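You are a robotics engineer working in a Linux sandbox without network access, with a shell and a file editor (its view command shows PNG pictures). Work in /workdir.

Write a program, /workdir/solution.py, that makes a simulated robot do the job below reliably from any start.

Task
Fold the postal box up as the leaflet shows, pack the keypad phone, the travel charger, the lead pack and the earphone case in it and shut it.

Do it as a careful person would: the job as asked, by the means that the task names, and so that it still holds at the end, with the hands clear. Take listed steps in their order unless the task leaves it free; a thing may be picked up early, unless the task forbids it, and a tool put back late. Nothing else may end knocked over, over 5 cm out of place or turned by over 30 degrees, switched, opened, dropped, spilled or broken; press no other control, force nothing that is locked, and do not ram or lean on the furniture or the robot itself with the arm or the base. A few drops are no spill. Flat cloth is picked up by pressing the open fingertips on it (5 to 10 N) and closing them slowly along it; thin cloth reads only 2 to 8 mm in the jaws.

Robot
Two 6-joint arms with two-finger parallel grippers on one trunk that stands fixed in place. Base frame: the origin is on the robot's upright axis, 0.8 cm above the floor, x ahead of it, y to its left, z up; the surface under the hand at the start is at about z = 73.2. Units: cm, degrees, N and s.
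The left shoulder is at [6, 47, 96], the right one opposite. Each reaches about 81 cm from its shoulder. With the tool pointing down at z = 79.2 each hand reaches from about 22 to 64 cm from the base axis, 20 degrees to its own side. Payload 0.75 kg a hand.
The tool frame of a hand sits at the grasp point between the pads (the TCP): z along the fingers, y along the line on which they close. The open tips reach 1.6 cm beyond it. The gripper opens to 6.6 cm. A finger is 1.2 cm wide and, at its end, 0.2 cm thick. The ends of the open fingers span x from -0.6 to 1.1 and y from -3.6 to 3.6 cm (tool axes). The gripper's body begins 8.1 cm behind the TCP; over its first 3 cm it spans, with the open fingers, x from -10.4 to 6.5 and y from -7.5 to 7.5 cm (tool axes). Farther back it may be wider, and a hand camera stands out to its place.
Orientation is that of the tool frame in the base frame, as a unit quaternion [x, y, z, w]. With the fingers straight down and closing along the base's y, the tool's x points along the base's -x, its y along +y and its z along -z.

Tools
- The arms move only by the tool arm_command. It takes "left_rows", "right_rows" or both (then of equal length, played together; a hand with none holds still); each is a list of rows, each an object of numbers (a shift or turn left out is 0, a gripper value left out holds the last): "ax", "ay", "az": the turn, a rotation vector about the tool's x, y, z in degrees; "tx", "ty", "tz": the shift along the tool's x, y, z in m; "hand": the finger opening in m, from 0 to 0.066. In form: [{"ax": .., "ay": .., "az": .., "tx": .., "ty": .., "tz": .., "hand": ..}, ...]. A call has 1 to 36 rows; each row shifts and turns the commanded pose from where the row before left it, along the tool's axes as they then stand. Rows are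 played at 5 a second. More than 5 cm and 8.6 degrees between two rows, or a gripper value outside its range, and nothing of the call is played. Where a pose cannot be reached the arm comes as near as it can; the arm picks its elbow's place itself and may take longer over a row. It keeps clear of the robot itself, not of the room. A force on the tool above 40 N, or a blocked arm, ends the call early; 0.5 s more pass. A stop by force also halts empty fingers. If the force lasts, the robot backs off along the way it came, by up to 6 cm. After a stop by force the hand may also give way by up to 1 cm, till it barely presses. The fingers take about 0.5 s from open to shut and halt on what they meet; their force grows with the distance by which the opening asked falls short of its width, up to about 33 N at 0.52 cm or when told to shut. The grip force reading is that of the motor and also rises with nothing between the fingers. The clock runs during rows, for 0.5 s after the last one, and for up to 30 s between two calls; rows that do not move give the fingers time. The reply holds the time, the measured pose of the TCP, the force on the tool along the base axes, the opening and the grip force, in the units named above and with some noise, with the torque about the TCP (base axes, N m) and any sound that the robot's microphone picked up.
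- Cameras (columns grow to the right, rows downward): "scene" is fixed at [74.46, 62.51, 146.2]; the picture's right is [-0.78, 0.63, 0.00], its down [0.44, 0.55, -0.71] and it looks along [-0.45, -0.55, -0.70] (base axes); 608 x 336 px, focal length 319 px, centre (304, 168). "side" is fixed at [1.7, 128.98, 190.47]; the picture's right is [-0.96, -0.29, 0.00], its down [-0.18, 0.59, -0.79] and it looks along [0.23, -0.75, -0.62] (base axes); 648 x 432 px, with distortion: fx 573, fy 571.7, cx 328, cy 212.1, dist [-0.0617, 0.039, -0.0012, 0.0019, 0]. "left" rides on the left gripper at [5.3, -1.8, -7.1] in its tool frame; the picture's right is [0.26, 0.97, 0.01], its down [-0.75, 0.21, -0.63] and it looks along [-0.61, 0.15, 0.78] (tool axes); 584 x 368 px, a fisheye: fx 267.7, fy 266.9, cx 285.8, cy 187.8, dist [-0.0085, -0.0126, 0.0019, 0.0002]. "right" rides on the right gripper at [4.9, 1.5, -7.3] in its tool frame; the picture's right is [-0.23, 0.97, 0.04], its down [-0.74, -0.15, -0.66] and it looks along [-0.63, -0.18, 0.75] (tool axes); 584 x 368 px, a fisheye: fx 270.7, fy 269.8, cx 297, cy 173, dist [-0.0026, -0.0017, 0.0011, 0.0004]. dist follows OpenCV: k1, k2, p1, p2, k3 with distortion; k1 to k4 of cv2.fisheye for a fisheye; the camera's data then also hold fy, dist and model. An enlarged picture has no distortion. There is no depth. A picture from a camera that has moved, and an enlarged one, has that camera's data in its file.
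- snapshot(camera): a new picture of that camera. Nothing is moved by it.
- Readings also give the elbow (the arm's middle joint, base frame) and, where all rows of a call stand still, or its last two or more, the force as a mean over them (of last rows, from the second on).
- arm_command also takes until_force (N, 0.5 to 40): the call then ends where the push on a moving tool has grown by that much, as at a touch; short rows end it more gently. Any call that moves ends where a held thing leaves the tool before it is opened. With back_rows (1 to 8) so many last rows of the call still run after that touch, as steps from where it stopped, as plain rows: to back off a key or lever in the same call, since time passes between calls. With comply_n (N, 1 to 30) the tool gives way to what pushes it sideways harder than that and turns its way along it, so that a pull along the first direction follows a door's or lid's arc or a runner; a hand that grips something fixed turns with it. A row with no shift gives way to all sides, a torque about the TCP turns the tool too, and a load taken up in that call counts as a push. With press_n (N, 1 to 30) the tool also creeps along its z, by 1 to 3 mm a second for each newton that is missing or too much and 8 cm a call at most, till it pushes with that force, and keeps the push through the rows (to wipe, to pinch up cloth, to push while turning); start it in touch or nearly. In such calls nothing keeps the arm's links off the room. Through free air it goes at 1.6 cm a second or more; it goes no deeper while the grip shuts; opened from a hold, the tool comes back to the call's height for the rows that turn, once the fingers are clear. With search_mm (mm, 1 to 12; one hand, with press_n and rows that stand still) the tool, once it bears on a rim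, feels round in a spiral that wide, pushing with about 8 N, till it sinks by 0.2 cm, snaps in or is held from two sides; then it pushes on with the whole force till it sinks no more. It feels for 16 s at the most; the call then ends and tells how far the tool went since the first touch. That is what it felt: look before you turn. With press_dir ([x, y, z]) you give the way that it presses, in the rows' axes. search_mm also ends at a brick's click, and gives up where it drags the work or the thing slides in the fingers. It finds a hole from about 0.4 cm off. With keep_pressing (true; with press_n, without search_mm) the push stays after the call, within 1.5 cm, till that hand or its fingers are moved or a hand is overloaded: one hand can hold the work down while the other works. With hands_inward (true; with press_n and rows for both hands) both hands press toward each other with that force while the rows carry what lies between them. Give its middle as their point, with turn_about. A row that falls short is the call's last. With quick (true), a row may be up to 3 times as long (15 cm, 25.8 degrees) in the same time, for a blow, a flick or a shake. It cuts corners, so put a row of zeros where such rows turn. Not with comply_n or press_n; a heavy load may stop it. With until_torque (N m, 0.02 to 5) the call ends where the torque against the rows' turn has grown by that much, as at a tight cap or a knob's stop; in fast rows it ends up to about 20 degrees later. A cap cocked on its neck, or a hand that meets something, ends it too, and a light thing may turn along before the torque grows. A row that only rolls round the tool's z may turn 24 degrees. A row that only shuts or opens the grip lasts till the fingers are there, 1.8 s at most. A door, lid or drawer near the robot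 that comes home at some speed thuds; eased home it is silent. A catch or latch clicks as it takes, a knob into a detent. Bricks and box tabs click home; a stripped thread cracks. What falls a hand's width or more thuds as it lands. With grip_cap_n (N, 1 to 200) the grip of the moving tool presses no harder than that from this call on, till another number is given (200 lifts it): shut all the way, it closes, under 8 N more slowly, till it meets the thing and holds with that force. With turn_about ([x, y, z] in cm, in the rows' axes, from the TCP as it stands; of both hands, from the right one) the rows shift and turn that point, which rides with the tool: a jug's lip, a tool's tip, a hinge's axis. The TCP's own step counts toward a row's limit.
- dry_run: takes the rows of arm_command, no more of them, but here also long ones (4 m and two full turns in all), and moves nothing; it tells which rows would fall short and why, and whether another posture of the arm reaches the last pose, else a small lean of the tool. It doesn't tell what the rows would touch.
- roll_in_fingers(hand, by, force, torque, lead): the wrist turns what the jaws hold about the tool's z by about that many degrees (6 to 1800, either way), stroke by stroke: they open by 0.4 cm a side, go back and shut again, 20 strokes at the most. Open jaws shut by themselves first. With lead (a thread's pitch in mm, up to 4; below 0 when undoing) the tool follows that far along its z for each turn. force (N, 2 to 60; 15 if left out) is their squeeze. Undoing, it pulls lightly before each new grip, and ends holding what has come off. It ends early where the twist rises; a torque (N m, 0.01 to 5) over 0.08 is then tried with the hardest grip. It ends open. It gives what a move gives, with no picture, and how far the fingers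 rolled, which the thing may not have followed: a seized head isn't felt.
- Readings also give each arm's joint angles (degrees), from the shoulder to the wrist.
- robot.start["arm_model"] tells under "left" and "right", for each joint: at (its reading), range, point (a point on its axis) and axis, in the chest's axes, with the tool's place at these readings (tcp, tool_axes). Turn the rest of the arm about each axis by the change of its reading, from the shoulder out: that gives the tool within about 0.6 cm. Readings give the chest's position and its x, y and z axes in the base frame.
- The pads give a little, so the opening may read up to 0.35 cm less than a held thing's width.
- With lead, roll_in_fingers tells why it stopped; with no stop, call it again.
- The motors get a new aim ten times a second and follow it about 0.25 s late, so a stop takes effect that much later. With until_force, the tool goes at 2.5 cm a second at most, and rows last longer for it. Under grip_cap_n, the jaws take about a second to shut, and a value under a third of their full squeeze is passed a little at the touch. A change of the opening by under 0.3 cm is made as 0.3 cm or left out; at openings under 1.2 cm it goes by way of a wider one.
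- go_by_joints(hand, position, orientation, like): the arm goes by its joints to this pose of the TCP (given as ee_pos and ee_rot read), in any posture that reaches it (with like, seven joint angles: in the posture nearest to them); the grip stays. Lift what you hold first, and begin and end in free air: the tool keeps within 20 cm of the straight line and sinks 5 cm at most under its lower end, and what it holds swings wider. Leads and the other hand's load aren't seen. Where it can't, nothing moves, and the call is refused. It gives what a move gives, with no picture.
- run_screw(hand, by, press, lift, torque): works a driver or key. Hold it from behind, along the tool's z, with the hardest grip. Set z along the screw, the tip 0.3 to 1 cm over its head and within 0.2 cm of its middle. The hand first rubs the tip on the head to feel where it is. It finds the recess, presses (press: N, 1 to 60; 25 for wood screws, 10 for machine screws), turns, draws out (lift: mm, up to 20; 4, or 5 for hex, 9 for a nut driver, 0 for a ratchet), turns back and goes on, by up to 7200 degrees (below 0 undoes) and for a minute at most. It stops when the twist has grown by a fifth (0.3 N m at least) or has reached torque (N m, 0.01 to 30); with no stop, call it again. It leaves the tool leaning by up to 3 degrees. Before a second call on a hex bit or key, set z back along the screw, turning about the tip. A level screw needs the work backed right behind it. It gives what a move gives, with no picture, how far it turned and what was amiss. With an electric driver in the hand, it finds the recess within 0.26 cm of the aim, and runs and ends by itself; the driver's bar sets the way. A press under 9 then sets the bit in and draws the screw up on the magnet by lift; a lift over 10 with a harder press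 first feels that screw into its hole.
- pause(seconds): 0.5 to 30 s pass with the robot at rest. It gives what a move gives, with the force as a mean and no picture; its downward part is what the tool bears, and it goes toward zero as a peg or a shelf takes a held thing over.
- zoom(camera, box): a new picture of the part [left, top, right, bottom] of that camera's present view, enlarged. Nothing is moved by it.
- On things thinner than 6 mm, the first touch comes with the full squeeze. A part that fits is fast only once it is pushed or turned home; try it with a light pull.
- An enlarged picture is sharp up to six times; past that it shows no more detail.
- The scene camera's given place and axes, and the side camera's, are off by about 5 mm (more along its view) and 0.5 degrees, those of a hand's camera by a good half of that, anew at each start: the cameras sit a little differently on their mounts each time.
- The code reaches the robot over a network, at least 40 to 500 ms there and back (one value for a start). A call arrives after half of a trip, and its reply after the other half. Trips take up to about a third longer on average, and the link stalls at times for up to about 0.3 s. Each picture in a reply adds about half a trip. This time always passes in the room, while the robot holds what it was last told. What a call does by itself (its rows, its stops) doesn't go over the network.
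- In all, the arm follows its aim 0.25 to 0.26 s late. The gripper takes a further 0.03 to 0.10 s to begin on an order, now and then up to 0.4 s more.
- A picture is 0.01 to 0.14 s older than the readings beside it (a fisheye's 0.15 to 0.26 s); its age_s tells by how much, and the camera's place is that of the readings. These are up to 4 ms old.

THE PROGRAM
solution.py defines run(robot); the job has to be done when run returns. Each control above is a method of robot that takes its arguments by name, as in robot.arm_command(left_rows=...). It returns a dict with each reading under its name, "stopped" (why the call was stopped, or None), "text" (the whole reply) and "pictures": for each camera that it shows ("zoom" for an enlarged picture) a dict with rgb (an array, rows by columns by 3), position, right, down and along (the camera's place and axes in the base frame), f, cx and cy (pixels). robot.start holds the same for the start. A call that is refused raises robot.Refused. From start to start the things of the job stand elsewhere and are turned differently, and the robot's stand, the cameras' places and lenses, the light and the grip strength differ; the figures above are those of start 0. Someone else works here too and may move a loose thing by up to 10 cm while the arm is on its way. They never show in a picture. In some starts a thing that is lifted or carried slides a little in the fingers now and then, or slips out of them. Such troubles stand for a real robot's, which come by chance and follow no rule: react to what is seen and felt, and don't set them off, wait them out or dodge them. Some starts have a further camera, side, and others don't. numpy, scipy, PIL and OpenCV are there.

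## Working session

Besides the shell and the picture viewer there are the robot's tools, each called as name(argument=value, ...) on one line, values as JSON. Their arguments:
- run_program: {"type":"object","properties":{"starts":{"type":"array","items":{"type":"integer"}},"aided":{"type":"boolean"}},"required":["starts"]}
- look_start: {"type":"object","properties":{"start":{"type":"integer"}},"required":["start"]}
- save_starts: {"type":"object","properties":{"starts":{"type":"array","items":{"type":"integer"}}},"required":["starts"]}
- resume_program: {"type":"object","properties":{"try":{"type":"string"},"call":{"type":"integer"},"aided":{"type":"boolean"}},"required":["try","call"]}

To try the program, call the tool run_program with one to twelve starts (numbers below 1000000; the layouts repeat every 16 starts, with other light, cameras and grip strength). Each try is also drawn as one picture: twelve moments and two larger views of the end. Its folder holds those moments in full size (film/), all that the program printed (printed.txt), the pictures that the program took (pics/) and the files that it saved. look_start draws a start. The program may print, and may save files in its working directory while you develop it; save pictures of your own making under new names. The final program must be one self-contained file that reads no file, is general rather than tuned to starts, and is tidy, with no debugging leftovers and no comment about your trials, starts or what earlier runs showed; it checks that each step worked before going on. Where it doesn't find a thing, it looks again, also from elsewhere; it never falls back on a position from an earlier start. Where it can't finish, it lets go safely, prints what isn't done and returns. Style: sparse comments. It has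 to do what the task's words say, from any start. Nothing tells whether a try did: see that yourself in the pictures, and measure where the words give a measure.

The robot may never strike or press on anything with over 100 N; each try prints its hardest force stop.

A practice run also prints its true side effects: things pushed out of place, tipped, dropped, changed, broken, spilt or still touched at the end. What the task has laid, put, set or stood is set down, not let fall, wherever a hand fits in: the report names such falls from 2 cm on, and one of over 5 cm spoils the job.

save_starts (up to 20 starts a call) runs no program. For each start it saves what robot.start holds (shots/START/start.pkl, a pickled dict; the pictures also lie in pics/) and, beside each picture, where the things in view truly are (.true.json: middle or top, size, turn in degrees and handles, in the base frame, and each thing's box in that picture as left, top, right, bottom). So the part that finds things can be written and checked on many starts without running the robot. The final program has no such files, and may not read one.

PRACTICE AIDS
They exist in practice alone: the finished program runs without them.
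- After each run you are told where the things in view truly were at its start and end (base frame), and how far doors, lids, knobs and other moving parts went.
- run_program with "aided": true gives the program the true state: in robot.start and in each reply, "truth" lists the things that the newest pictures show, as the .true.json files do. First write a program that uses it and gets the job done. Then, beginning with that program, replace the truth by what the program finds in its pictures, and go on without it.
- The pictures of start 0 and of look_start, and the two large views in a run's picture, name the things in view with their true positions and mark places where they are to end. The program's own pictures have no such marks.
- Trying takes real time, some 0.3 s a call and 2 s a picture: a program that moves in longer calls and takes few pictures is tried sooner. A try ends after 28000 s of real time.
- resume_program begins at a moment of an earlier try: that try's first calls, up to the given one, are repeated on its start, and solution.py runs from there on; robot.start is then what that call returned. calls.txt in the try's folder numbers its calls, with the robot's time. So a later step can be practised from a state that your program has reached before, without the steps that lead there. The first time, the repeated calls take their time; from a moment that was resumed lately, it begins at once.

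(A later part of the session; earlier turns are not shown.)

```bash
cd /workdir && cat src/j_job.py src/x_dev.py src/x_job.py
```

```text
ON_BASE, ON_LID = Press((-7, 0, 7), (-6, 0, 6)), Press((-7, 0, 7), (16, 21.7, 27))
WALLS, WINGS = ['side+', 'side-'], ['wing+', 'wing-']
EARS = [end + ' ear' + tag for end in ('front', 'back') for tag in '+-']


class Job(Folder):
    """The leaflet's steps, each repeated till the pictures show it done."""

    def attempt(self, work, move):
        try:
            work(move)
            self.baffled = False
        except Failed as trouble:
            self.baffled = True
            print('trying again:', trouble)
        for arm in sorted(self.arms, key=lambda arm: -arm.push[2]):
            self.withdraw(arm)
        self.look(move.loose)

    def fold(self, names, least, work, plan):
        """Works on creases, the handiest first; plan makes the move from a crease's name and its tries so far."""
        tries = dict.fromkeys(names, 0)
        while True:
            due = [name for name in names if self.box.angles[name] < least - 1.5 * tries[name]]
            if not due:
                return
            name = min(due, key=lambda name: self.stance(plan(name, 0)).score) if due[1:] else due[0]
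            if tries[name] == 5:
                raise Failed(f'the {name} does not stay folded')
            self.attempt(work, plan(name, tries[name]))
            tries[name] += 1

    def raise_sides(self):
        self.fold(WALLS, 87, self.sweep, lambda name, tries: Sweep(self.box, name, ON_BASE, 171 + 2 * tries))

    def turn_in_ears(self):
        self.fold(EARS, 86, self.tuck, lambda name, tries: Tuck(self.box, name, ON_BASE, 169 + 2 * tries))
        self.fold(WALLS, 87, self.sweep, lambda name, tries: Sweep(self.box, name, ON_BASE, 97 + 18 * tries))

    def repeat(self, done, work, plan, trouble):
        for _ in range(3):
            if not done():
                self.attempt(work, plan())
        if not done():
            raise Failed(trouble)

    def roll_front_wall(self):
        self.repeat(lambda: self.heard and self.box.angles['front'] > 82, self.roll, lambda: Roll(self.box, ON_BASE),
                    'the front wall does not lock')
        self.box.angles.update(LOCKED)

    def fold_lid_edges(self):
        self.fold(WINGS, 89, self.sweep, lambda name, tries: Sweep(self.box, name, ON_LID, 172 + 2 * tries))
        self.fold(['flap'], 55, self.sweep, lambda name, tries: Sweep(self.box, name, Press((-7, 0, 7), (17.5, 20, 24)), 122 + 6 * tries))

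    def raise_back_wall(self):
        self.fold(['back'], 20, self.sweep, lambda name, tries: Lid(self.box, Press((-7, 0, 7), (-5, 0, 4), 15), 120 + 5 * tries))

    @staticmethod
    def slot(item):
        """Two rows, with room for the fingers beside each thing."""
        long, wide = item.size[:2] / 2
        x, y, yaw = {'earphone case': (8.4 - wide, 3.7, 90), 'keypad phone': (long - 9.4, 6.8 - wide, 0),
                     'lead pack': (long - 9.2, wide - 5.2, 0), 'travel charger': (5.2, wide - 5.1, 0)}[item.name]
        return shift(x, y, HALF) @ turn(Z, yaw)

    def check_packed(self, name):
        item = self.locate(name)
        corners = apply(inv(self.box.place), item.corners(-0.4))
        self.packed.discard(name)
        if (outside_by(rectangle(-10.6, 10.6, -7.5, 8), corners) < 0).all():
            self.packed.add(name)
        return name in self.packed

    def pack(self):
        for name in ('earphone case', 'keypad phone', 'lead pack', 'travel charger') * 2:
            for _ in range(4):
                if not self.check_packed(name):
                    self.attempt(self.put, Put(self.items[name], self.slot(self.items[name])))
                else:
                    break
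        if len(self.packed) < len(ITEMS):
            raise Failed('not in the box: ' + ', '.join(set(ITEMS) - self.packed))

    def shut_lid(self):
        self.look([Loose([name], self.box.angles[name] - 14, self.box.angles[name] + 14) for name in ('back', 'lid')])
        self.repeat(lambda: self.box.angles['back'] + self.box.angles['lid'] > 175, self.shut, lambda: Shut(self.box),
                    'the lid does not stay shut')

    def clear_hands(self):
        for retreat in (self.withdraw, self.park):
            for arm in self.arms:
                with suppress(Failed, self.robot.Refused):
                    retreat(arm)


def run(robot):
    job = Job(robot)
    steps = [job.survey, job.raise_sides, job.turn_in_ears, job.roll_front_wall, job.fold_lid_edges, job.raise_back_wall,
             job.pack, job.shut_lid]
    for _ in range(4):
        try:
            while steps:
                steps[0]()
                steps.pop(0)
            return
        except (Failed, robot.Refused) as trouble:
            print(trouble)
        finally:
            job.clear_hands()
    print('not done:', ', '.join(step.__name__.replace('_', ' ') for step in steps))
import pickle
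LOG=[]
def _slim(r): return {**r,'pictures':{k:{a:b for a,b in v.items() if a!='rgb'} for k,v in r.get('pictures',{}).items()}}
class Rec:
    def __init__(s,robot):
        s.r=robot; s.start=robot.start; s.Refused=robot.Refused; s.n=0; s.truth={}
        LOG.append(('start',{},_slim(robot.start),0))
    def __getattr__(s,name):
        def f(**kw):
            s.n+=1
            r=getattr(s.r,name)(**kw)
            LOG.append((name,kw,_slim(r),s.n))
            if name=='arm_command':
                s.truth={}
                for l in r['text'].split('\n'):
                    if 'short by' in l or 'thud' in l or 'crack' in l: print('  TEXT',s.n,l[:10],l[-90:])
            s.truth.update({t['name']:t for t in r.get('truth',[])})
            return r
        return f
    def save(s):
        pickle.dump(LOG,open('log.pkl','wb'))
import json, time, traceback, glob
def show(p): return ' '.join(f'{k.replace("hold_","h")}={v:.1f}' if k!='arm' else v.side for k,v in vars(p).items())
def tname(k):
    n=k.replace('postal box ','').replace('lid ','').replace('wall top','rim').replace(' wall','')
    if n.startswith('left '): n=n[5:]+'-'
    if n.startswith('right '): n=n[6:]+'+'
    return n
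class _P(pickle.Pickler):
    def persistent_id(s,o):
        if isinstance(o,type) and globals().get(o.__name__) is o and o.__module__==Rec.__module__: return o.__name__
class _U(pickle.Unpickler):
    def persistent_load(s,n): return globals()[n]
STEPS='survey raise_sides turn_in_ears roll_front_wall fold_lid_edges raise_back_wall pack shut_lid'.split()
class Dev(Job):
    walls=[];verbose=1;watch=();off=np.eye(4);step='survey'
    def dump(s,name):
        r=s.robot;s.n=r.n;s.robot=None;rep=s.reply;s.reply={k:v for k,v in rep.items() if k!='pictures'}
        for c in s.stands: c.view.rgb=None
        for a in s.arms: a.picture=dict(a.picture,rgb=a.picture['rgb'].shape)
        _P(open(name+'.ck','wb')).dump(s.__dict__);s.robot=r;s.fill()
    def fill(s):
        for a in s.arms: a.picture['rgb']=np.zeros(a.picture['rgb'],np.uint8)
    def ck(s,name):
        s.dump(str(s.robot.n));print('CK',s.robot.n,name,'t=%.0f'%s.reply['clock'],flush=True)
    @classmethod
    def load(c,robot,f):
        s=c.__new__(c);s.__dict__=_U(open('/workdir/runs/'+f+'.ck','rb')).load();s.robot=robot;robot.n=s.n
        for a in s.arms:
            if not hasattr(a,'picture'): a.picture=dict(json.load(open('/workdir/runs/073_'+f[4:].split('/')[0]+'/pics/000_%s.json'%a.side)),rgb=(368,584,3))
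        s.fill();s.__dict__.setdefault("baffled",False);[(a.__dict__.setdefault("drift",.1),a.__dict__.setdefault("posture",[*a.q[:2],0,*a.q[2:]])) for a in s.arms]
        return s
    @classmethod
    def auto(c,robot,*names):
        return c.load(robot,min(names,key=lambda f:abs(c.load(robot,f).reply['clock']-robot.start['clock'])))
    def attempt(s,work,move):
        s.ck(type(move).__name__+' '+(getattr(move,'name','') or move.item.name)+' '+str(getattr(move,'to','')));super().attempt(work,move)
    def prepare(s,move):
        p=super().prepare(move);print(' plan',show(p));return p
    def place_for(s,move):
        T,p=super().place_for(move);print(' place',s.box.place[:2,3].round(1),heading(s.box.place).round(),'->',T[:2,3].round(1),heading(T).round(),'fault %.1f'%p.fault);return T,p
    def transfer(s,p,item,target,*a):
        print(' transfer',s.robot.n,item.name,item.place[:2,3].round(1),'->',target[:2,3].round(1),show(p));super().transfer(p,item,target,*a)
    def locate(s,name):
        n=s.robot.n;it=super().locate(name);t=s.robot.truth.get(name)
        if t: print('  item',s.robot.n,name,'calls',s.robot.n-n,'err',(apply(s.off,t['centre'])-it.place[:3,3])[:2].round(1),round(wrap(heading(it.place)-90-t['yaw'],180)),(it.size[1::-1]-t['size'][:2]).round(1),'box',apply(inv(s.box.place),it.place[:3,3])[:2].round(1),'tilt',t['tilt'])
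        return it
    def tangles(s,T): return {tname(t['name']):t['now'] for t in T if 'now' in t and t['name'].startswith('postal')}
    def tplace(s):
        b=s.robot.truth.get('postal box');return b and [s.off@shift(*b['centre'])@turn(Z,b['yaw']),b['tilt']]
    def survey(s):
        super().survey();T=s.tplace()
        if T: s.off=s.box.place@inv(T[0]);print('survey',s.robot.n,(s.box.place-T[0])[:3,3].round(2))
    def note(s,arm,stage,more=0):
        A=s.tangles(s.reply.get('truth',[]));e=s.box.place[:3,:3].T@(arm.pose[:3,3]-arm.goal[:3,3]);T=s.tplace()
        bb=' box %s %d %s'%((inv(s.box.place)@T[0])[:3,3].round(1),round(heading(inv(s.box.place)@T[0])),T[1]) if T else ''
        print('    .',s.robot.n,' '.join('%s %.0f/%.0f'%(k,v,A.get(k,np.nan)) for k,v in (stage.bent or {}).items()),'flap %.0f'%A.get('flap',np.nan) if s.step=='shut_lid' else '','e',e.round(1),'w',arm.opening,'m%.1f'%more,bb,'CLICK'*bool(s.heard and s.step=='roll_front_wall'))
    def look(s,loose=()):
        s.loose=loose;s.dump('look%d'%s.robot.n);return super().look(loose)
    def measure(s,sights,loose):
        ok=super().measure(sights,loose);A=s.tangles(s.robot.truth.values());T=s.tplace();E=s.box.angles
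        D=inv(s.box.place)@T[0] if T else np.eye(4)
        bad=[k for k in A if abs(A[k]-E[k])>4]
        print('  look',s.robot.n,s.box.place[:2,3].round(1),heading(s.box.place).round(),'d%.2f'%norm(D[:2,3]),'ag%.2f'%s.agreement(sights),'' if ok else 'UNSURE',' '.join('%s=%.0f/%.0f'%(k,E[k],A.get(k,np.nan))+'!'*(k in bad) for k in dict.fromkeys([*(n for g in loose for n in g.names),*bad])))
        return ok
    def go(s,last='shut_lid'):
        for k in STEPS[STEPS.index(s.step):STEPS.index(last)+1]: getattr(s,k)()
def _wrap(k,f):
    def g(s):
        s.step=k;f(s);print('DONE',k,s.robot.n,'t=%.0f'%s.reply['clock'],flush=True)
    g.__name__=k;return g
for _k in STEPS: setattr(Dev,_k,_wrap(_k,getattr(Dev,_k)))
_run=run
def run(robot):
    import sys
    robot=Rec(robot);so=sys.stdout;sys.stdout=open('dev.txt','w')
    try: main(robot)
    except Exception: traceback.print_exc(limit=-2,file=so);traceback.print_exc(limit=-4,file=sys.stdout)
    finally: robot.save();sys.stdout.close();sys.stdout=so
def _once(s):
    s.attempt(s.shut,Shut(s.box));r=s.robot.pause(seconds=10);print('END',s.tangles(s.robot.snapshot(camera='scene').get('truth',[])))
Dev.once=_once
```

```bash
cd /workdir && cat src/c_box.py src/c_item.py src/d_arm.py src/e_rig.py
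```

```text
# The blank's die cut, flat: x across it, y from the front wall to the lid, z up from the card's middle.
HALF = 0.14
SIDE_X, WALL_Y, EAR_Y, RIM_Y, INNER_Y, WING_X, FLAP_Y = 11.14, 8.67, 8.32, 13.55, 14.25, 10.69, 29.86


def mirrored(points):
    return points + [(-x, y) for x, y in points[::-1]]


def die_cut():
    """Panels by name: parent, a point of the crease, the way the panel extends from it, outline."""
    cut = {
        'base': (None, (0, 0), Y, mirrored([(SIDE_X, -WALL_Y), (SIDE_X, WALL_Y)])),
        'front': ('base', (0, -WALL_Y), -Y, mirrored([(11.3, -RIM_Y), (11.3, -WALL_Y)])),
        'rim': ('front', (0, -RIM_Y), -Y, mirrored([(10.9, -INNER_Y), (10.9, -RIM_Y)])),
        'inner': ('rim', (0, -INNER_Y), -Y, mirrored([(10.57, -18.77), (10.9, -INNER_Y)])),
        'back': ('base', (0, WALL_Y), Y, mirrored([(SIDE_X, WALL_Y), (SIDE_X, RIM_Y)])),
        'lid': ('back', (0, RIM_Y), Y, mirrored([(WING_X, RIM_Y), (WING_X, FLAP_Y)])),
        'flap': ('lid', (0, FLAP_Y), Y, mirrored([(10.28, FLAP_Y), (9.04, 34.06)])),
    }
    for s, tag in ((1, '+'), (-1, '-')):
        half = {
            'side': ('base', (s * SIDE_X, 0), s * X,
                     [(SIDE_X, -EAR_Y), (16.05, -EAR_Y), (16.05, EAR_Y), (SIDE_X, EAR_Y)]),
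            'front ear': ('side' + tag, (0, -EAR_Y), -Y,
                          [(11.48, -14.16), (14.86, -14.16), (15.88, -12.14), (15.88, -EAR_Y), (11.48, -EAR_Y)]),
            'back ear': ('side' + tag, (0, EAR_Y), Y,
                         [(11.48, EAR_Y), (15.88, EAR_Y), (15.88, 12.14), (14.86, 14.14), (11.48, 14.14)]),
            'wing': ('lid', (s * WING_X, 0), s * X,
                     [(WING_X, 14.3), (11.5, 14.6), (12.4, 15.1), (13.2, 15.95), (14.1, 17.4), (14.82, 18.86),
                      (14.82, 27.77), (WING_X, 29.33)]),
        }
        for name, (parent, crease, way, outline) in half.items():
            cut[name + tag] = (parent, crease, way, [(s * x, y) for x, y in outline][::s])
    return {name: (parent, np.array([*crease, 0.0]), way, np.array(outline))
            for name, (parent, crease, way, outline) in cut.items()}


PANELS = die_cut()


def panel_poses(angles):
    poses = {}
    for name, (parent, crease, way, _) in PANELS.items():
        R = rot((way[1], -way[0], 0), angles[name])
        poses[name] = poses.get(parent, np.eye(4)) @ pose(R, crease - R @ crease)
    return poses


def lineage(name):
    return {name} | lineage(PANELS[name][0]) if name else set()


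def stacked(poses):
    return np.stack(np.broadcast_arrays(*poses.values()), -3)


def outside_by(outline, pts):
    """How far points lie outside a convex anticlockwise outline (below zero: inside)."""
    along = np.roll(outline, -1, 0) - outline
    out = np.c_[along[:, 1], -along[:, 0]] / np.linalg.norm(along, axis=1)[:, None]
    return (pts[..., :2] @ out.T - (out * outline).sum(1)).max(-1)


def edge_samples(step=0.6):
    """Points on the panels' edges: panel, place, direction, whether it is cut there and shows its dark flutes."""
    rows = []
    for index, (_, _, _, outline) in enumerate(PANELS.values()):
        for a, b in zip(outline, np.roll(outline, -1, 0)):
            way, count = unit(vec(*(b - a), 0)), int(round(norm(b - a) / step))
            for t in (np.arange(count) + 0.5) / count:
                p = vec(*(a + t * (b - a)), 0)
                cut = min(outside_by(panel[3], p + 0.05 * np.cross(way, Z)) for panel in PANELS.values()) > 0
                rows.append((index, p, way, cut, cut and abs(way[1]) > 0.7))
    return SimpleNamespace(**dict(zip(('panel', 'point', 'way', 'cut', 'fluted'), map(np.array, zip(*rows)))))


def face_samples():
    grid = block(np.arange(-15.5, 16), np.arange(-18.5, 34), [0])[::3]
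    inside = np.array([outside_by(panel[3], grid) < 0 for panel in PANELS.values()])
    return SimpleNamespace(panel=inside.argmax(0)[inside.any(0)], point=grid[inside.any(0)])


def carried(frames, points):
    return (frames[..., :3, :3] @ points[..., None])[..., 0] + frames[..., :3, 3]


EDGES, FACES = edge_samples(), face_samples()
SLABS = {name: prism(panel[3], -HALF, HALF) for name, panel in PANELS.items()}
LENGTH = {name: float(((outline - crease[:2]) @ way[:2]).max()) for name, (_, crease, way, outline) in PANELS.items()}
WIDTH = {name: float(np.ptp(outline @ np.cross(way, Z)[:2])) for name, (_, _, way, outline) in PANELS.items()}


class Box:
    """Where the box lies and how far each crease is folded."""

    def __init__(self, place):
        self.place = place
        self.angles = dict.fromkeys(PANELS, 0.0)

    def panels(self, bent=None):
        return panel_poses({**self.angles, **(bent or {})})

    def crease(self, name, bent=None):
        """A crease's frame: x along it from its middle, y where the flat panel points, z to its inside."""
        parent, point, way, outline = PANELS[name]
        along = np.cross(way, Z)
        span = (outline - point[:2]) @ along[:2]
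        return self.panels(bent)[parent] @ pose(np.array([along, way, Z]).T, point + along * (span.max() + span.min()) / 2)

    def solids(self, bent=None, lift=np.eye(4)):
        poses = self.panels(bent)
        return [slab @ inv(lift @ poses[name]) for name, slab in SLABS.items()]

    def corners(self, bent=None):
        poses = self.panels(bent)
        return np.vstack([apply(poses[name], vec(*PANELS[name][3].T, 0)) for name in SLABS])

    def points(self):
        frames = stacked(self.panels())
        return np.vstack([carried(frames[EDGES.panel], EDGES.point)[::4], carried(frames[FACES.panel], FACES.point)[::4]])


# Rough length, width and height, and the colour that marks each thing.
ITEMS = {
    'keypad phone': ((11.2, 4.85, 1.65), lambda r, g, b, pale: r > 1.12 * g + np.maximum(g - b, 0) + 6),
    'lead pack': ((9.5, 4.5, 2.0), lambda r, g, b, pale: g > 1.1 * np.maximum(r, b) + 5),
    'earphone case': ((5.65, 5.05, 2.05), lambda r, g, b, pale: (b > 1.65 * r + 6) & (b > 1.3 * g)),
    'travel charger': ((5.8, 3.65, 2.1), lambda r, g, b, pale: (pale > 0.5) & (g < 0.58 * (r + b))),
}


class Item:
    """A thing to be packed; its place is the middle of its underside, with x along it."""

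    def __init__(self, name, place, size):
        self.name, self.place, self.size = name, place, np.array(size)
        self.on_edge = size[2] > 3

    def outline(self, margin=0.0):
        long, wide = self.size[:2] / 2 + margin
        return rectangle(-long, long, -wide, wide)

    def corners(self, margin):
        return apply(self.place, vec(*self.outline(margin).T, self.size[2]))

    @property
    def solid(self):
        return prism(self.outline(), -5, self.size[2]) @ inv(self.place)


TIP_Z, WIDE = 1.65, 6.6
FINGER_CUTS = np.array([(TIP_Z, -0.22, 0.78, 0.0, 0.17), (-3.0, -2.0, 1.85, 0.48, 2.25), (-4.8, -2.7, 2.8, 0.66, 2.7),
                        (-7.2, -2.0, 2.0, 0.75, 2.75)])


def finger_points():
    rows = []
    for z in (TIP_Z, 0.9, 0.1, -0.9, -1.9, -3.0, -4.0, -4.8, -6.0, -7.2):
        x0, x1, y0, y1 = (np.interp(-z, -FINGER_CUTS[:, 0], column) for column in FINGER_CUTS.T[1:])
        rows.append(block((x0, x1), (y0, y1), [z]))
    return np.vstack(rows)


FINGER = finger_points()
HOUSINGS = [block((-1.85, 1.85), np.linspace(-7.5, 7.5, 7), (-7.2, -10)),
            block((-11, -8, -5, -2), (-2.7, 0, 2.7), (-9.5, -14)),
            block((3.5, 6.5), (-3.3, 0, 3.3), (-7, -9.5)),
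            block((-3.5, 3.5), (-3.5, 3.5), (-11, -14, -17, -20, -23))]
HAND_BALLS = np.array([(0, y, -8.6, 2.3) for y in (-6, -3, 0, 3, 6)] + [(-8.3, 0, -11.8, 3.7), (-4, 0, -11.8, 3.5),
                      (4.7, 0, -8.3, 3.0), (0, 0, -12, 4.2), (0, 0, -16, 4.2)])
FINGER_BALLS = np.array([(0.3, 0.3, 0.9, 0.9), (0.1, 0.9, -1.3, 1.6), (0, 1.6, -4.5, 2.6)])


def fingers(opening):
    one = FINGER + (0, opening / 2, 0)
    return [one, one * (1, -1, 1)]


def wrench(force, lever=np.zeros(3)):
    return np.concatenate(np.broadcast_arrays(force, np.cross(lever, force)), -1)


class Arm:
    """One arm: maps between its readings and the true tool pose, and makes up for its soft joints."""

    FRICTION = np.array([0.25, 0.58, 0.3, 0.15, 0.08, 0.33])
    STIFFNESS = np.array([43, 265, 227, 10, 37, 10.4]) * 100
    MOST_GIVE = 5.8
    SPREAD = np.repeat((0.4, 0.006, 0.7, 2.0, 0.35, 0.005), 3)
    EASY = np.array([(-40, 115), (-45, 62), (34, 150), (-120, 120), (16, 112), (-163, 163)], float)

    def __init__(self, start, side):
        self.side, self.sign = side, 1 if side == 'left' else -1
        self.kin = Kinematics(start, side)
        self.errors, self.gains = np.zeros(18), np.ones(3)
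        self.read(start)
        self.picture = start['pictures'][side]
        self.camera = inv(self.reading) @ View(self.picture).T
        self.asked = self.opening
        self.engaged, self.load, self.drift = False, None, 0
        self.restart()

    def read(self, reply):
        self.reading = pose(Rotation.from_quat(reply[self.side + '_ee_rot']).as_matrix(), reply[self.side + '_ee_pos'])
        self.q = self.kin.inverse(self.reading)
        self.opening, self.posture = reply[self.side + '_grip_width'], reply[self.side + '_joint angles']
        self.force = np.array(reply.get(self.side + '_mean force', reply[self.side + '_force']))

    def restart(self):
        self.command, self.aim = self.reading, self.q
        self.push = self.way = self.strain = self.bias = np.zeros(6)

    def mount(self, errors=None):
        errors = self.errors if errors is None else errors
        return pose(p=self.kin.shoulder) @ twist(errors) @ pose(p=-self.kin.shoulder)

    def true_pose(self, q, errors=None):
        errors = self.errors if errors is None else errors
        return self.mount(errors) @ self.kin.forward(q + errors[..., 6:12])

    def camera_pose(self, q, errors=None):
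        errors = self.errors if errors is None else errors
        return self.true_pose(q, errors) @ self.camera @ twist(errors[..., 12:])

    def joints(self, T):
        return self.kin.inverse(inv(self.mount()) @ T) - self.errors[6:12]

    @property
    def pose(self):
        return self.true_pose(self.q)

    @property
    def goal(self):
        return self.true_pose(self.aim)

    def awkward(self, q):
        return 0.15 * (short_of(q, self.EASY[:, 0]) + short_of(self.EASY[:, 1], q)).sum(-1)

    def balls(self, q, opening):
        T, _, joints = self.kin.chain(q + self.errors[6:12])
        one = FINGER_BALLS + (0, opening / 2, 0, 0)
        hand = np.vstack([one, one * (1, -1, 1, 1), HAND_BALLS])
        t = np.linspace(0, 1, 7)[:, None]
        links = [joints[..., a:a + 1, :] * (1 - t) + joints[..., b:b + 1, :] * t for a, b in ((4, 2), (2, 1))]
        centres = np.concatenate([apply(T, hand[:, :3])] + links, -2)
        return apply(self.mount(), centres), np.r_[hand[:, 3], [4.0] * 7, [5.5] * 7]

    def give(self, q, push):
        """How far the joints, and the tool with them, yield under a push."""
        J = self.kin.jacobian(q)
        strain = (J * push[..., None, :]).sum(-1) / self.STIFFNESS
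        return np.degrees(strain), norm((J[..., :3] * strain[..., None]).sum(-2))

    def order(self, q, push, opening):
        """The pose to command so that the joints come to q against their friction and a push."""
        strain, far = self.give(q, push)
        strain = strain * self.MOST_GIVE / max(far, self.MOST_GIVE)
        self.way = np.clip(self.way + (q - self.aim) / 0.08 + (strain - self.strain) / 0.4, -1, 1)
        self.aim, self.push, self.strain = q, push, strain
        if opening is not None:
            self.asked = opening = min(max(float(opening), 0.0), WIDE)
        low, high = self.kin.limits.T
        return self.kin.forward(np.clip(q + strain + self.way * self.FRICTION + self.bias, low + 0.7, high - 0.7)), opening

    def divided(self, orders):
        here, pieces = self.command, []
        for there, opening in orders:
            far, wide = gap(here, there)
            count = int(max(far / 4.6, wide / 8.2)) + 1
            pieces += [(blend(here, there, i / count), None) for i in range(1, count)] + [(there, opening)]
            here = there
        return pieces

    def rows(self, orders, count):
        rows = []
        for there, opening in orders[:count]:
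            step, self.command = inv(self.command) @ there, there
            values = [*step[:3, 3] / 100, *np.degrees(rotvec(step[:3, :3]))] + ([] if opening is None else [round(opening / 100, 5)])
            rows.append(dict(zip(('tx', 'ty', 'tz', 'ax', 'ay', 'az', 'hand'), map(float, values))))
        return rows + [{'tx': 0.0}] * (count - len(rows))


PLATFORM = prism(rectangle(-40, 17, -90, 90), 77.5, 83.3)


class Rig:
    """Both arms, what stands around them, and the moves that they can make."""

    def __init__(self, robot):
        self.robot = robot
        self.arms = [Arm(robot.start, side) for side in SIDES]
        self.reply = robot.start
        self.random = np.random.default_rng(1)
        self.box = None
        self.table = 74.0
        self.top = rectangle(30, 60, -50, 50)
        self.fixtures, self.walls = [], []
        self.items, self.packed = {}, set()
        self.heard, self.baffled = '', False

    def other(self, arm):
        return self.arms[1 - self.arms.index(arm)]

    def send(self, tracks, rest=0, **options):
        """Plays each arm's list of (joints, push, opening)."""
        orders = {arm: [arm.order(*step) for step in track + track[-1:] * rest] for arm, track in tracks.items()}
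        while any(orders.values()):
            orders = {arm: arm.divided(order) for arm, order in orders.items()}
            count = min(max(map(len, orders.values())), 36)
            self.reply = self.robot.arm_command(**{arm.side + '_rows': arm.rows(order, count) for arm, order in orders.items()},
                                                **options)
            lines, stop = self.reply['text'].split('\n'), self.reply['stopped']
            self.heard += ''.join(line for line in lines if 'click' in line)
            for arm in self.arms:
                arm.read(self.reply)
                short = stop or any('short by' in line and line.startswith(arm.side) for line in lines)
                arm.drift += 1 if short else 0.002 * (arm in orders)
            if stop and 'left the tool' in stop and not any(arm.load for arm in self.arms):
                # A wall that folds away from a finger counts as lost, too.
                count = int(re.search(r'\d+|$', stop)[0] or count)
                for arm in self.arms:
                    orders[arm], arm.command = orders.get(arm, [])[count:] or [(arm.command, arm.asked)], arm.reading
                continue
            if stop:
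                for arm in self.arms:
                    arm.restart()
                raise Failed(stop)
            orders = {arm: order[count:] for arm, order in orders.items()}

    def track(self, arm, poses, push=None, opening=None, step=1.5, angle=5.0):
        """Straight pieces through the poses; push and opening are one value or one for each pose."""
        poses = np.reshape(poses, (-1, 4, 4))
        pushes = np.broadcast_to(arm.push if push is None else push, (len(poses), 6))
        openings = np.broadcast_to(opening, len(poses))
        here, load, track = arm.goal, arm.push, []
        for there, new, width in zip(poses, pushes, openings):
            far, wide = gap(here, there)
            count = int(max(far / step, wide / angle, np.abs(arm.give(arm.aim, new - load)[0]).max() / 1.5)) + 1
            for t in np.arange(1, count + 1) / count:
                track.append((arm.joints(blend(here, there, t)), load + t * (new - load), width))
            here, load = there, new
        return track

    def move(self, arm, poses, push=None, opening=None, step=1.5, angle=5.0, **options):
        self.send({arm: self.track(arm, poses, push, opening, step, angle)}, **options)

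    def jaws(self, arm, opening, rest=1, **options):
        self.send({arm: [(arm.aim, arm.push, opening)]}, rest, **options)

    def settle(self, arm, within=0.12, tries=2):
        for _ in range(tries):
            far, wide = gap(arm.pose, arm.goal)
            if far < within and wide < 4 * within:
                break
            miss = np.clip(arm.aim - arm.q, -1.5, 1.5)
            arm.bias, arm.way = arm.bias + 0.65 * miss, np.clip(arm.way + miss / 0.15, -1, 1)
            self.send({arm: [(arm.aim, arm.push, None)]})

    def things(self, but=None):
        return [item.solid for item in self.items.values() if item is not but]

    def scenery(self):
        return self.fixtures + [PLATFORM] + self.box.solids(None, self.box.place)

    def hand_cost(self, arm, T, opening, panels, frame=np.eye(4), room=-0.15, but=None):
        """How far a hand's pose is from easy reach and free room; the fingers may come within room."""
        q = arm.joints(T)
        shape = np.vstack(fingers(opening) + HOUSINGS)
        margin = np.clip(room + 0.2 * (-0.5 - shape[:, 2]), room, max(room, 1.0))
        pts = apply(T, shape)
        low = pts[..., 2].reshape(-1, len(shape)).min(0) < self.table + 13
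        cost = arm.awkward(q) + short_of(pts[..., 2] - self.table, margin).max(-1)
        cost += short_of(distance([PLATFORM], pts[..., low, :]), 1.8).max(-1, initial=0)
        cost += short_of(distance(self.things(but), pts[..., low, :]), 0.6).max(-1, initial=0)
        cost += short_of(distance(self.fixtures + self.walls, pts), 1.8).max(-1)
        cost += 2 * short_of(distance(panels, apply(inv(frame) @ T, shape)), margin).max(-1)
        return cost, q

    @staticmethod
    def crowding(first, second):
        apart = norm(first[0][..., :, None, :] - second[0][..., None, :, :]) - first[1][:, None] - second[1]
        return short_of(apart, 2.0).max((-1, -2))

    def search(self, cost_of, ranges, rounds=22, size=48, hint=None):
        """The cheapest values by differential evolution; a range is (low, liked, high) or a pair of choices."""
        low, liked, high = (np.array([r[i] for r in ranges.values()], float) for i in (0, -2, -1))
        free = np.array([len(r) == 3 for r in ranges.values()])
        draw = self.random

        def rated(batch):
            batch = np.where(free, np.clip(batch, low, high), np.where(abs(batch - low) < abs(batch - high), low, high))
            fault = cost_of(SimpleNamespace(**dict(zip(ranges, batch.T))))
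            return np.c_[fault + 0.5 * (free * ((batch - liked) / (high - low)) ** 2).sum(1), fault, batch]

        anywhere = draw.uniform(low, high, (4 * size, len(low)))
        batch = np.where(free, liked + (anywhere - liked) * draw.uniform(0.2, 1, (4 * size, 1)), anywhere)
        batch[0] = [getattr(hint, name, value) for name, value in zip(ranges, liked)]
        kept = rated(batch)
        kept = kept[np.argsort(kept[:, 0])[:size]]
        for _ in range(rounds):
            own = kept[:, 2:]
            good, first, second = (own[draw.integers(0, count, size)] for count in (size // 6, size, size))
            mixed = own + draw.uniform(0.4, 0.9, (size, 1)) * (good - own + first - second)
            tried = rated(np.where(draw.random(own.shape) < 0.8, mixed, own))
            kept = np.where(tried[:, :1] < kept[:, :1], tried, kept)
            kept = kept[np.argsort(kept[:, 0])]
        return SimpleNamespace(**dict(zip(ranges, kept[0, 2:])), fault=kept[0, 1], score=kept[0, 0])

    def route_cost(self, arm, corners, opening):
        """The hand trails and cuts corners, so it needs more room the farther it is from the route's ends."""
        t = np.linspace(0, 1, 11)[:, None]
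        q = np.concatenate([a[..., None, :] * (1 - t) + b[..., None, :] * t for a, b in zip(corners, corners[1:])], -2)
        T, other = arm.true_pose(q), self.other(arm)
        away = np.minimum(*(norm((T - T[..., [end], :, :])[..., :3, 3]) for end in (0, -1)))
        pts = apply(T, np.vstack([finger[::3] for finger in fingers(opening)] + HOUSINGS))
        room = np.minimum(distance(self.scenery() + self.things() + self.walls, pts), pts[..., 2] - self.table).min(-1)
        crowding = self.crowding(arm.balls(q, opening), other.balls(other.aim, other.opening))
        return (short_of(room, np.minimum(1.2 + 0.3 * away, 4.5)) ** 2 / 4 + crowding).sum(-1)

    def route(self, arm, goal, opening):
        """The corners of a way in joint angles, and how far it is from free."""
        way, fault = [goal], self.route_cost(arm, np.linspace(arm.aim, goal, 4), opening)
        for _ in range(3):
            if fault < 0.05:
                break
            T = arm.true_pose(arm.aim + np.sort(self.random.uniform(0, 1, (2, 30, 1)), 0) * (goal - arm.aim))
            aside = self.random.uniform((-12, -12, 0), (6, 12, 20), (30, 3)) * self.random.uniform(0.4, 1, (2, 30, 1))
            corners = np.array(np.broadcast_arrays(arm.aim, *arm.joints(pose(p=aside) @ T), goal))
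            faults = self.route_cost(arm, corners, opening) + 100 * arm.awkward(corners[1:3]).sum(0)
            best = np.argmin(faults + 0.002 * norm(np.diff(corners, axis=0)).sum(0))
            if faults[best] < 0.9 * fault:
                way, fault = list(corners[1:, best]), faults[best]
        return way, fault

    def realign(self, arm):
        """The robot's commanded pose drifts from the one reckoned here, most where a row falls short; this sets it anew."""
        with suppress(self.robot.Refused):
            arm.read(self.robot.go_by_joints(hand=arm.side, position=arm.reading[:3, 3].tolist(), like=arm.posture,
                                             orientation=Rotation.from_matrix(arm.reading[:3, :3]).as_quat().tolist()))
            arm.restart()
            arm.drift = 0

    def travel(self, arm, T, opening=None, rest=0):
        """Goes through free air to a pose."""
        goal, width, other = arm.joints(T), arm.opening if opening is None else opening, self.other(arm)
        if arm.drift >= 1 and not other.engaged:
            self.realign(arm)
        corners, fault = self.route(arm, goal, width)
        if fault > 0.3 and not other.engaged and gap(other.goal, self.home(other))[0] > 2 and gap(T, self.home(arm))[0] > 2:
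            self.park(other)
            corners, fault = self.route(arm, goal, width)
        track = []
        for a, b in zip([arm.aim] + corners, corners):
            poses = arm.kin.forward(np.linspace(a, b, 9))
            far, wide = np.max([gap(A, B) for A, B in zip(poses, poses[1:])], 0) * 8
            count = int(max(far / 4.0, wide / 7.5, np.abs(b - a).max() / 10)) + 2
            steps = np.minimum(np.minimum(np.arange(count), np.arange(count)[::-1]) + 1, 2)
            track += [(a + (b - a) * t, np.zeros(6), opening) for t in np.cumsum(steps) / steps.sum()]
        self.send({arm: track}, rest)

    def home(self, arm):
        return pose(rot(Z, -30 * arm.sign) @ DOWN, (32, 36 * arm.sign, 95))

    def park(self, arm):
        self.travel(arm, self.home(arm), WIDE, rest=1)
```

```bash
cd /workdir && cat src/g_moves.py src/h_plan.py
```

```text
# One moment of a move, in the box's frame: the working hand, the creases as bent then, the push that it takes.
Stage = namedtuple('Stage', 'pose opening bent push point way lift held', defaults=(None, np.zeros(3), None, np.zeros(3), np.eye(4), ()))
Loose = namedtuple('Loose', 'names low high')
CREASE_STIFFNESS = 0.009
SPIN = (0, 180)
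LOCKED = {'front': 89.5, 'rim': 84, 'inner': 95, 'front ear+': 90, 'front ear-': 90, 'side+': 89, 'side-': 89}


def hand(frame, pitch, spin=0):
    """The tool with its fingertips about a frame's origin, closing along its y and tilted about that line."""
    return frame @ shift(z=0.5 * abs(sin(pitch))) @ turn(Y, pitch) @ pose(DOWN) @ turn(Z, spin) @ shift(-0.28, 0, -TIP_Z)


def set_after(bend):
    return 0.6 * max(bend - 15, 0)


def bend_for(set_angle):
    return 15 + set_angle / 0.6


def spring(box, name, angle):
    return CREASE_STIFFNESS * WIDTH[name] * max(angle - max(box.angles[name], set_after(angle)), 0)


class Press:
    """Shut fingers that hold a flat panel on the table."""

    def __init__(self, xs, ys, force=30):
        self.ranges = dict(hold_x=xs, hold_y=ys, hold_turn=(-270, 0, 270), hold_lean=(-35, 0, 35), hold_pitch=(-40, 0, 40))
        self.force = force

    @staticmethod
    def pose(p):
        return hand(shift(p.hold_x, p.hold_y, HALF) @ turn(Z, p.hold_turn) @ turn(X, p.hold_lean), p.hold_pitch)


class Move:
    """A way of working: what the other hand holds, what it takes up, and the creases that it leaves in doubt."""

    hold = item = None
    loose = ()

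    @property
    def choices(self):
        return {**self.ranges, **(self.hold.ranges if self.hold else {})}


class Sweep(Move):
    """A fingertip takes a flat panel up by its cut edge, gets under it and carries it round its crease."""

    def __init__(self, box, name, hold, to, top=38, thrust=None):
        self.box, self.name, self.hold, self.to, self.top = box, name, hold, to, top
        self.thrust = thrust or 2.2 * WIDTH[name] / LENGTH[name]
        self.last, self.first_lean, self.upright, self.narrow = name, -4, 110, 3.0
        ears = [ear for ear in PANELS if PANELS[ear][0] == name and box.angles[ear] < 20]
        self.dragging = 5 * len(ears) * name.startswith('side')
        self.loose = [Loose([name], 0, 112)] + [Loose(ears, -49, 0)] * bool(ears)
        self.ranges = dict(along=(-3.2, 0, 3.2), pitch=(-35, 0, 35), lean=(-36, -30, -24), last_lean=(-25, -8, -2), spin=SPIN)

    def bent(self, angle):
        return {self.name: angle}

    def edge(self, bent=None):
        """The cut edge in the crease's frame, and the slope of the panel that it belongs to."""
        T = inv(self.box.crease(self.name)) @ self.box.crease(self.last, bent)
        T = T @ turn(X, {**self.box.angles, **(bent or {})}[self.last])
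        return apply(T, (0, LENGTH[self.last], -HALF)), (np.degrees(np.arctan2(T[2, 1], T[1, 1])) + 45) % 360 - 45

    def stage(self, p, bent, lean, thrust=0, lift=0, depth=0, opening=WIDE, inner=False):
        """The edge lies on a finger, depth from its tip; on a panel steeper than the finger, the tip pushes."""
        crease, (edge, angle) = self.box.crease(self.name), self.edge(bent)
        slope, panel = np.maximum(angle, (114 if inner else 84) + lean), crease[:3, :3] @ rot(X, angle)
        tip = edge + vec(p.along, -depth * cos(slope), -depth * sin(slope))
        tip[..., 2] = np.maximum(tip[..., 2], -HALF - 0.17 * sin(lean))
        frame = crease @ pose(p=tip) @ turn(X, lean) @ shift(y=opening / 2 if inner else -opening / 2)
        return Stage(hand(frame, p.pitch, p.spin), opening, bent, panel @ (0, -thrust, lift), apply(crease, tip), panel[:, 2])

    def flat(self):
        return self.edge()[0][2] < 0.4

    def beside(self, p):
        stage = self.stage(p, {}, self.first_lean) if self.flat() else self.swung(p, self.edge()[1])
        return Stage(pose(p=0.7 * self.box.crease(self.name)[:3, 1] + 0.4 * Z) @ stage.pose, stage.opening)

    def lifted(self, p, angle, thrust):
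        return self.stage(p, self.bent(angle), p.lean + 0.7 * max(angle - 30, 0), thrust, min(angle / 12, 1) * 0.55 * self.thrust, 0.1)

    def swung(self, p, angle):
        edge, rest = self.edge()
        depth = np.interp(angle, (rest + 25, rest + 55), (min(edge[2] + HALF, 1.2), 1.2)) + np.interp(angle, (70, 110), (0, 0.5))
        bent, lean = self.bent(angle), p.lean + (p.last_lean - p.lean) * min(angle / self.upright, 1)
        lift = spring(self.box, self.last, bent[self.last]) / (LENGTH[self.last] - np.interp(angle, (60, 80), (0, depth)))
        lift += np.interp(angle, (125, 160), (0, self.dragging))
        return self.stage(p, bent, lean, np.interp(angle, (15, 45), (0.25 * self.thrust, 0)), lift, depth,
                          np.interp(angle, (90, 130), (WIDE, self.narrow)))

    def stroke(self, p):
        rest = self.edge()[1]
        return [self.swung(p, angle) for angle in np.r_[rest, np.linspace(rest, self.to, int((self.to - rest) / 5) + 2)]]

    def stages(self, p):
        return [self.beside(p)] + [self.stage(p, {}, p.lean, self.thrust)] * int(self.flat()) + [
            self.swung(p, angle) for angle in np.linspace(self.edge()[1], self.to, 4)[1:]]


class Roll(Sweep):
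    """The inner finger raises the front wall against the sides and turns the inner wall down; the outer one comes to back it."""

    # The inner fingertip's distance from the wall and its height, the lean, two creases, the push inward and down.
    PATH = [(3.1, 6.0, -35, 70, 0, 5, 1), (3.1, 5.0, -24, 88, 3, 4.5, 3), (3.1, 3.8, -8, 92, 25, 2.5, 6),
            (3.1, 1.9, 8, 92, 55, 0.5, 5), (3.0, 0.15, 16, 92, 58, 0, 4), (0.84, 0.6, 14, 72, 108, -1.5, 0),
            (0.84, 1.6, 12, 72, 108, 0, 0), (0.84, 1.1, 26, 84, 96, 0, 0)]

    def __init__(self, box, hold):
        # A wall that is already curled is raised by the outer finger.
        self.curled = box.angles['rim'] + box.angles['inner'] > 58
        super().__init__(box, 'front', hold, 89 if self.curled else 163, 48, 3.5)
        self.last, self.upright, self.narrow = 'front' if self.curled else 'inner', 85, WIDE
        self.loose = [Loose(['front'], 0, 98), Loose(['rim', 'inner'], 0, 98)]
        self.ranges.update(lean=(-40, -34, -28), last_lean=(-42, -37, -34))

    def bent(self, angle):
        if self.curled:
            return {'front': angle}
        front, rim, inner = (self.box.angles[name] for name in ('front', 'rim', 'inner'))
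        flex = np.clip((angle - front - rim - inner) / 5, 0, 6)
        front = min(angle - rim - inner - 2 * flex, 93)
        return {'front': front, 'rim': angle - front - inner - flex, 'inner': inner + flex}

    def swung(self, p, angle):
        if self.curled:
            return super().swung(p, angle)
        depth = np.interp(angle, (55, 95), (min(self.edge()[0][2], 1.5), 2.7))
        return self.stage(p, self.bent(angle), p.last_lean, np.interp(angle, (15, 60), (1.5, 0)), np.interp(angle, (100, 120), (1, 4)),
                          depth, np.interp(angle, (50, 85), (0, 4)), True)

    def rolled(self, p, t):
        inside, height, lean, rim, inner, inward, down = (np.interp(t, range(len(self.PATH)), row) for row in zip(*self.PATH))
        crease, tip = self.box.crease('front'), vec(p.along, -inside, height)
        opening = max((inside + 0.2) / cos(lean), (inside + 0.2) * cos(lean) + (5 - height) * sin(lean - 6))
        return Stage(hand(crease @ pose(p=tip) @ turn(X, lean) @ shift(y=opening / 2), p.pitch, p.spin), opening,
                     {'front': 90, 'rim': rim, 'inner': inner}, crease[:3, :3] @ (0, -inward, -down), apply(crease, tip), -Z)

    def stroke(self, p):
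        closing = [self.stage(p, self.bent(self.to), p.last_lean, 0, 4, 1.2, opening) for opening in (5.9, 5.2, 4.5)]
        return super().stroke(p) + closing * int(self.curled)

    def stages(self, p):
        return super().stages(p) + [self.rolled(p, 4)]


class Lid(Sweep):
    """The lid raises the back wall, and then comes over the tray."""

    def __init__(self, box, hold, to):
        super().__init__(box, 'back', hold, to, 48, 3.5)
        self.last, self.first_lean = 'lid', -38
        self.loose = [Loose(['back'], 0, 98), Loose(['lid'], -7, 98)]
        self.ranges.update(lean=(-50, -44, -38), last_lean=(-48, -40, -20))

    def bent(self, angle):
        lid = max(angle - 90, self.box.angles['lid'])
        return {'back': angle - lid, 'lid': lid}

    def swung(self, p, angle):
        lean = p.lean + (p.last_lean - p.lean) * np.interp(angle, (90, 180), (0, 1))
        depth = min(np.interp(angle, (60, 135, 160), (2.2, 4, 7)), 1.2 * self.edge(self.bent(angle))[0][2])
        return self.stage(p, self.bent(angle), lean, 0, 0.8, depth)


class Guide:
    """The hand in front of the box, by the place of its upper fingertip."""

    ranges = dict(hold_pitch=(-45, 0, 45), hold_spin=SPIN)
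    force = 3

    @staticmethod
    def pose(p, y=-9.3, z=3.6, lean=38, opening=0):
        return hand(shift(0, y, z) @ turn(X, lean) @ shift(y=-opening / 2), p.hold_pitch, p.hold_spin)


class Shut(Lid):
    """One hand brings the lid over and holds the back wall upright; the other pinches the flap in and leads it down."""

    def __init__(self, box):
        super().__init__(box, Guide, 90 + max(box.angles['lid'], 62))
        self.ranges = dict(along=(-0.3, 0, 0.3), pitch=(-35, 0, 35), lean=(-68, -62, -57), spin=SPIN)

    def swung(self, p, angle):
        if angle > 120 and self.bent(angle)['back'] > 80:
            return self.behind(p, 5, 2.5, angle)
        # A lid that has been shut before is pushed near its crease, or its wings would come down on the ears.
        share = np.interp(self.box.angles['lid'], (20, 45), (1, 0.4))
        reach = np.interp(angle, (75, 120), (12.3, 5.3))
        return self.stage(p, self.bent(angle), p.lean, 0, 8 / reach, LENGTH['lid'] - share * reach, share * WIDE, True)

    def behind(self, p, forward, down=0, angle=None):
        tip, angle = vec(p.along, WALL_Y + HALF, 3.5), angle or self.to
        frame = pose(p=tip) @ turn(X, p.lean - (39 + p.lean) * (angle - 120) / 32) @ shift(y=-WIDE / 2)
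        return Stage(hand(frame, p.pitch, p.spin), WIDE, self.bent(angle), vec(0, -forward, -down), tip, -Z)

    def pinch(self, p, lid, flap, reach=3.0, down=1.5):
        """The upper fingertip is on the lid, the lower one on the flap."""
        top = self.box.crease('flap', {'back': 90, 'lid': lid})
        face = top @ turn(X, flap)
        upper, lower = apply(top, (0, -3.2, -HALF)), apply(face, (0, reach, -HALF))
        span, push = upper - lower, down * top[:3, 2] + spring(self.box, 'flap', flap) / 2.4 * face[:3, 2]
        return Stage(Guide.pose(p, *upper[1:], np.degrees(np.arctan2(span[2], span[1])), norm(span)), norm(span),
                     {'back': 90, 'lid': lid, 'flap': flap}, push, (upper + lower) / 2)

    def stages(self, p):
        return super().stages(p) + [self.behind(p, 5)._replace(held=held) for held in ((-6.5, 13.5, 5), (-9, 11, 35))]


class Tuck(Move):
    """A fingertip leads an ear round the end of its wall, low down: pushed higher up, the wall tips and the ear digs in."""

    ranges = dict(pitch=(14, 25, 42), last_lean=(10, 22, 28), spin=SPIN)

    def __init__(self, box, name, hold, to):
        self.box, self.name, self.hold, self.to = box, name, hold, to
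        wall = PANELS[name][0]
        self.loose = [Loose([name], -49, 119), Loose([wall], box.angles[wall], box.angles[wall])]

    def stage(self, p, angle):
        _, _, way, outline = PANELS[self.name]
        out, end = np.sign(outline[0, 0]), way[1]
        along, onward = vec(-out * sin(angle), end * cos(angle), 0), -vec(out * cos(angle), end * sin(angle), 0)
        tip = vec(out * SIDE_X, end * EAR_Y, 1.6) + 4.4 * along - (0.2 + 0.45 * abs(sin(angle))) * onward
        opening, lean = np.interp(angle, (60, 130), (5.5, 2.0)), np.interp(angle, (90, 150), (0, 1)) * p.last_lean
        frame = pose(p=tip) @ turn(Z, 90) @ turn(X, -out * lean) @ shift(y=out * opening / 2)
        return Stage(hand(frame, end * p.pitch, p.spin), opening, {self.name: max(angle + 10, self.box.angles[self.name])},
                     onward * spring(self.box, self.name, angle) / 4.4, tip, onward)

    def stroke(self, p, count=16):
        return [self.stage(p, angle) for angle in np.linspace(self.box.angles[self.name] - 30, self.to, count)]

    def stages(self, p):
        return self.stroke(p, 3) + [self.stage(p, 120)]


class Carry(Move):
    """The box slides to a new place, held by a standing panel."""

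    opening = 2.5

    def __init__(self, box, handle, target):
        self.box, self.handle, self.lift = box, handle, inv(box.place) @ target
        span = WIDTH[handle] / 2 - 3.5
        self.ranges = dict(along=(-span, 0, span), pitch=(-45, 0, 45), spin=SPIN)

    def grip(self, p):
        frame = self.box.crease(self.handle) @ turn(X, self.box.angles[self.handle] - 90)
        return hand(frame @ shift(p.along, 0, LENGTH[self.handle] - 2.6), p.pitch, p.spin)

    def stages(self, p, count=4):
        lifts = [blend(np.eye(4), self.lift, t) for t in np.linspace(0, 1, count)]
        return [Stage(lift @ self.grip(p), self.opening, lift=lift) for lift in lifts]


class Drag(Carry):
    """The flat blank slides along under the fingertips of both hands."""

    opening, hold = 0, Press((-9, 0, 9), (-8, -3, 6), 7)

    def __init__(self, box, target):
        super().__init__(box, 'lid', target)
        self.ranges = dict(x=(-9, 0, 9), y=(16, 22, 28), spin=(-270, 0, 270), lean=(-35, 0, 35), pitch=(-40, 0, 40))

    def grip(self, p):
        return hand(shift(p.x, p.y, HALF) @ turn(Z, p.spin) @ turn(X, p.lean), p.pitch)


class Put(Move):
    """A thing is taken across its width and set down at a place in the box's frame."""

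    ranges = dict(along=(-0.7, 0, 0.7), pitch=(-40, 0, 40), spin=SPIN, flip=SPIN)

    def __init__(self, item, slot=None):
        self.item, self.slot = item, slot

    @staticmethod
    def grip(p):
        return hand(shift(p.along, 0, 0.4), p.pitch, p.spin)

    def stages(self, p):
        return [Stage(self.slot @ turn(Z, p.flip) @ self.grip(p), self.item.size[1])]


class Planner(Rig):
    """Chooses the hands' stances for a move, and the place where the box has to lie for it."""

    def grasp_cost(self, arm, item, T, place):
        return self.hand_cost(arm, T, WIDE, self.box.solids(), place, but=item)[0]

    def move_cost(self, move, worker, p, place):
        holder, last = self.other(worker), None
        cost = self.grasp_cost(worker, move.item, move.item.place @ move.grip(p), place) if move.item else 0
        for stage in move.stages(p):
            panels, push = self.box.solids(stage.bent, stage.lift), place[..., :3, :3] @ stage.push
            more, q = self.hand_cost(worker, place @ stage.pose, stage.opening, panels, place, but=move.item)
            more += 0.15 * short_of(4.5, worker.give(q, wrench(push))[1])
            balls = worker.balls(q, stage.opening)
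            more += short_of(distance(panels, apply(inv(place), balls[0][..., -14:, :])), 5.5).max(-1)
            more += short_of(distance(self.fixtures + self.walls + [PLATFORM], apply(place @ stage.lift, self.box.corners(stage.bent))), 1.0).max(-1)
            if stage.point is not None:
                tip = carried(place, stage.point)
                more += short_of(-outside_by(self.top, tip), 1.5) * (tip[..., 2] < self.table + 0.3)
            if move.hold:
                T = stage.lift @ move.hold.pose(p, *stage.held)
                held, held_q = self.hand_cost(holder, place @ T, 0, panels, place)
                if last is None:
                    held += sum(self.hand_cost(holder, place @ T @ shift(z=-back), 0, panels, place, 0.9)[0] for back in (2, 7))
                sunk = holder.kin.forward(held_q + holder.give(held_q, wrench(-0.8 * move.hold.force * Z))[0])
                more += held + short_of(distance([PLATFORM], apply(sunk, np.vstack(HOUSINGS))), 2.5).max(-1)
                more += 0.01 * short_of(15, abs(np.cross((stage.pose - T)[..., :3, 3], stage.push)[..., 2]))
                more += 0.05 * short_of(5.5, holder.give(held_q, wrench(-0.7 * move.hold.force * Z - 0.4 * push * (1, 1, 0)))[1])
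                more += 0.5 * self.crowding(balls, holder.balls(held_q, 0))
                q = np.concatenate([q, held_q], -1)
            cost, last = np.maximum(cost, more) + 0.1 * more + (0 if last is None else 0.1 * short_of(100, np.abs(q - last).max(-1))), q
        return cost

    def place_cost(self, place, items):
        """The box should lie on the table, and rather not where a thing is."""
        feet = apply(place, block((-SIDE_X, SIDE_X), (-WALL_Y, FLAP_Y if self.box.angles['back'] < 15 else WALL_Y), [0]))
        cost = short_of(-outside_by(self.top, feet), 2.0).max(-1)
        for item in items:
            cost = cost + 0.04 * short_of(distance([item.solid], apply(place, self.box.points())).min(-1), 3).clip(0, 3)
        return cost

    def by_either(self, cost_of, ranges, rounds=22, hint=None):
        options = [SimpleNamespace(**vars(self.search(lambda p: cost_of(arm, p), ranges, rounds, hint=hint)), arm=arm) for arm in self.arms]
        return min(options, key=lambda best: best.score)

    def stance(self, move, hint=None):
        """After a failure, other values are liked than before."""
        ranges = {name: (r[0], self.random.triangular(*r), r[2]) if self.baffled and r[2:] else r for name, r in move.choices.items()}
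        return self.by_either(lambda arm, p: self.move_cost(move, arm, p, self.box.place), ranges, hint=hint)

    def place_for(self, move):
        here = self.box.place

        def place(p):
            return shift(p.dx, p.dy) @ here @ shift(y=8) @ turn(Z, p.yaw) @ shift(y=-8)

        items, self.items = self.items, {}
        lying = [item for name, item in items.items() if name not in self.packed]
        best = self.by_either(lambda arm, p: self.move_cost(move, arm, p, place(p)) + self.place_cost(place(p), lying),
                              dict(dx=(-20, 0, 20), dy=(-35, 0, 35), yaw=(-70, 0, 70), **move.choices), 30)
        self.items = items
        return place(best), best
```

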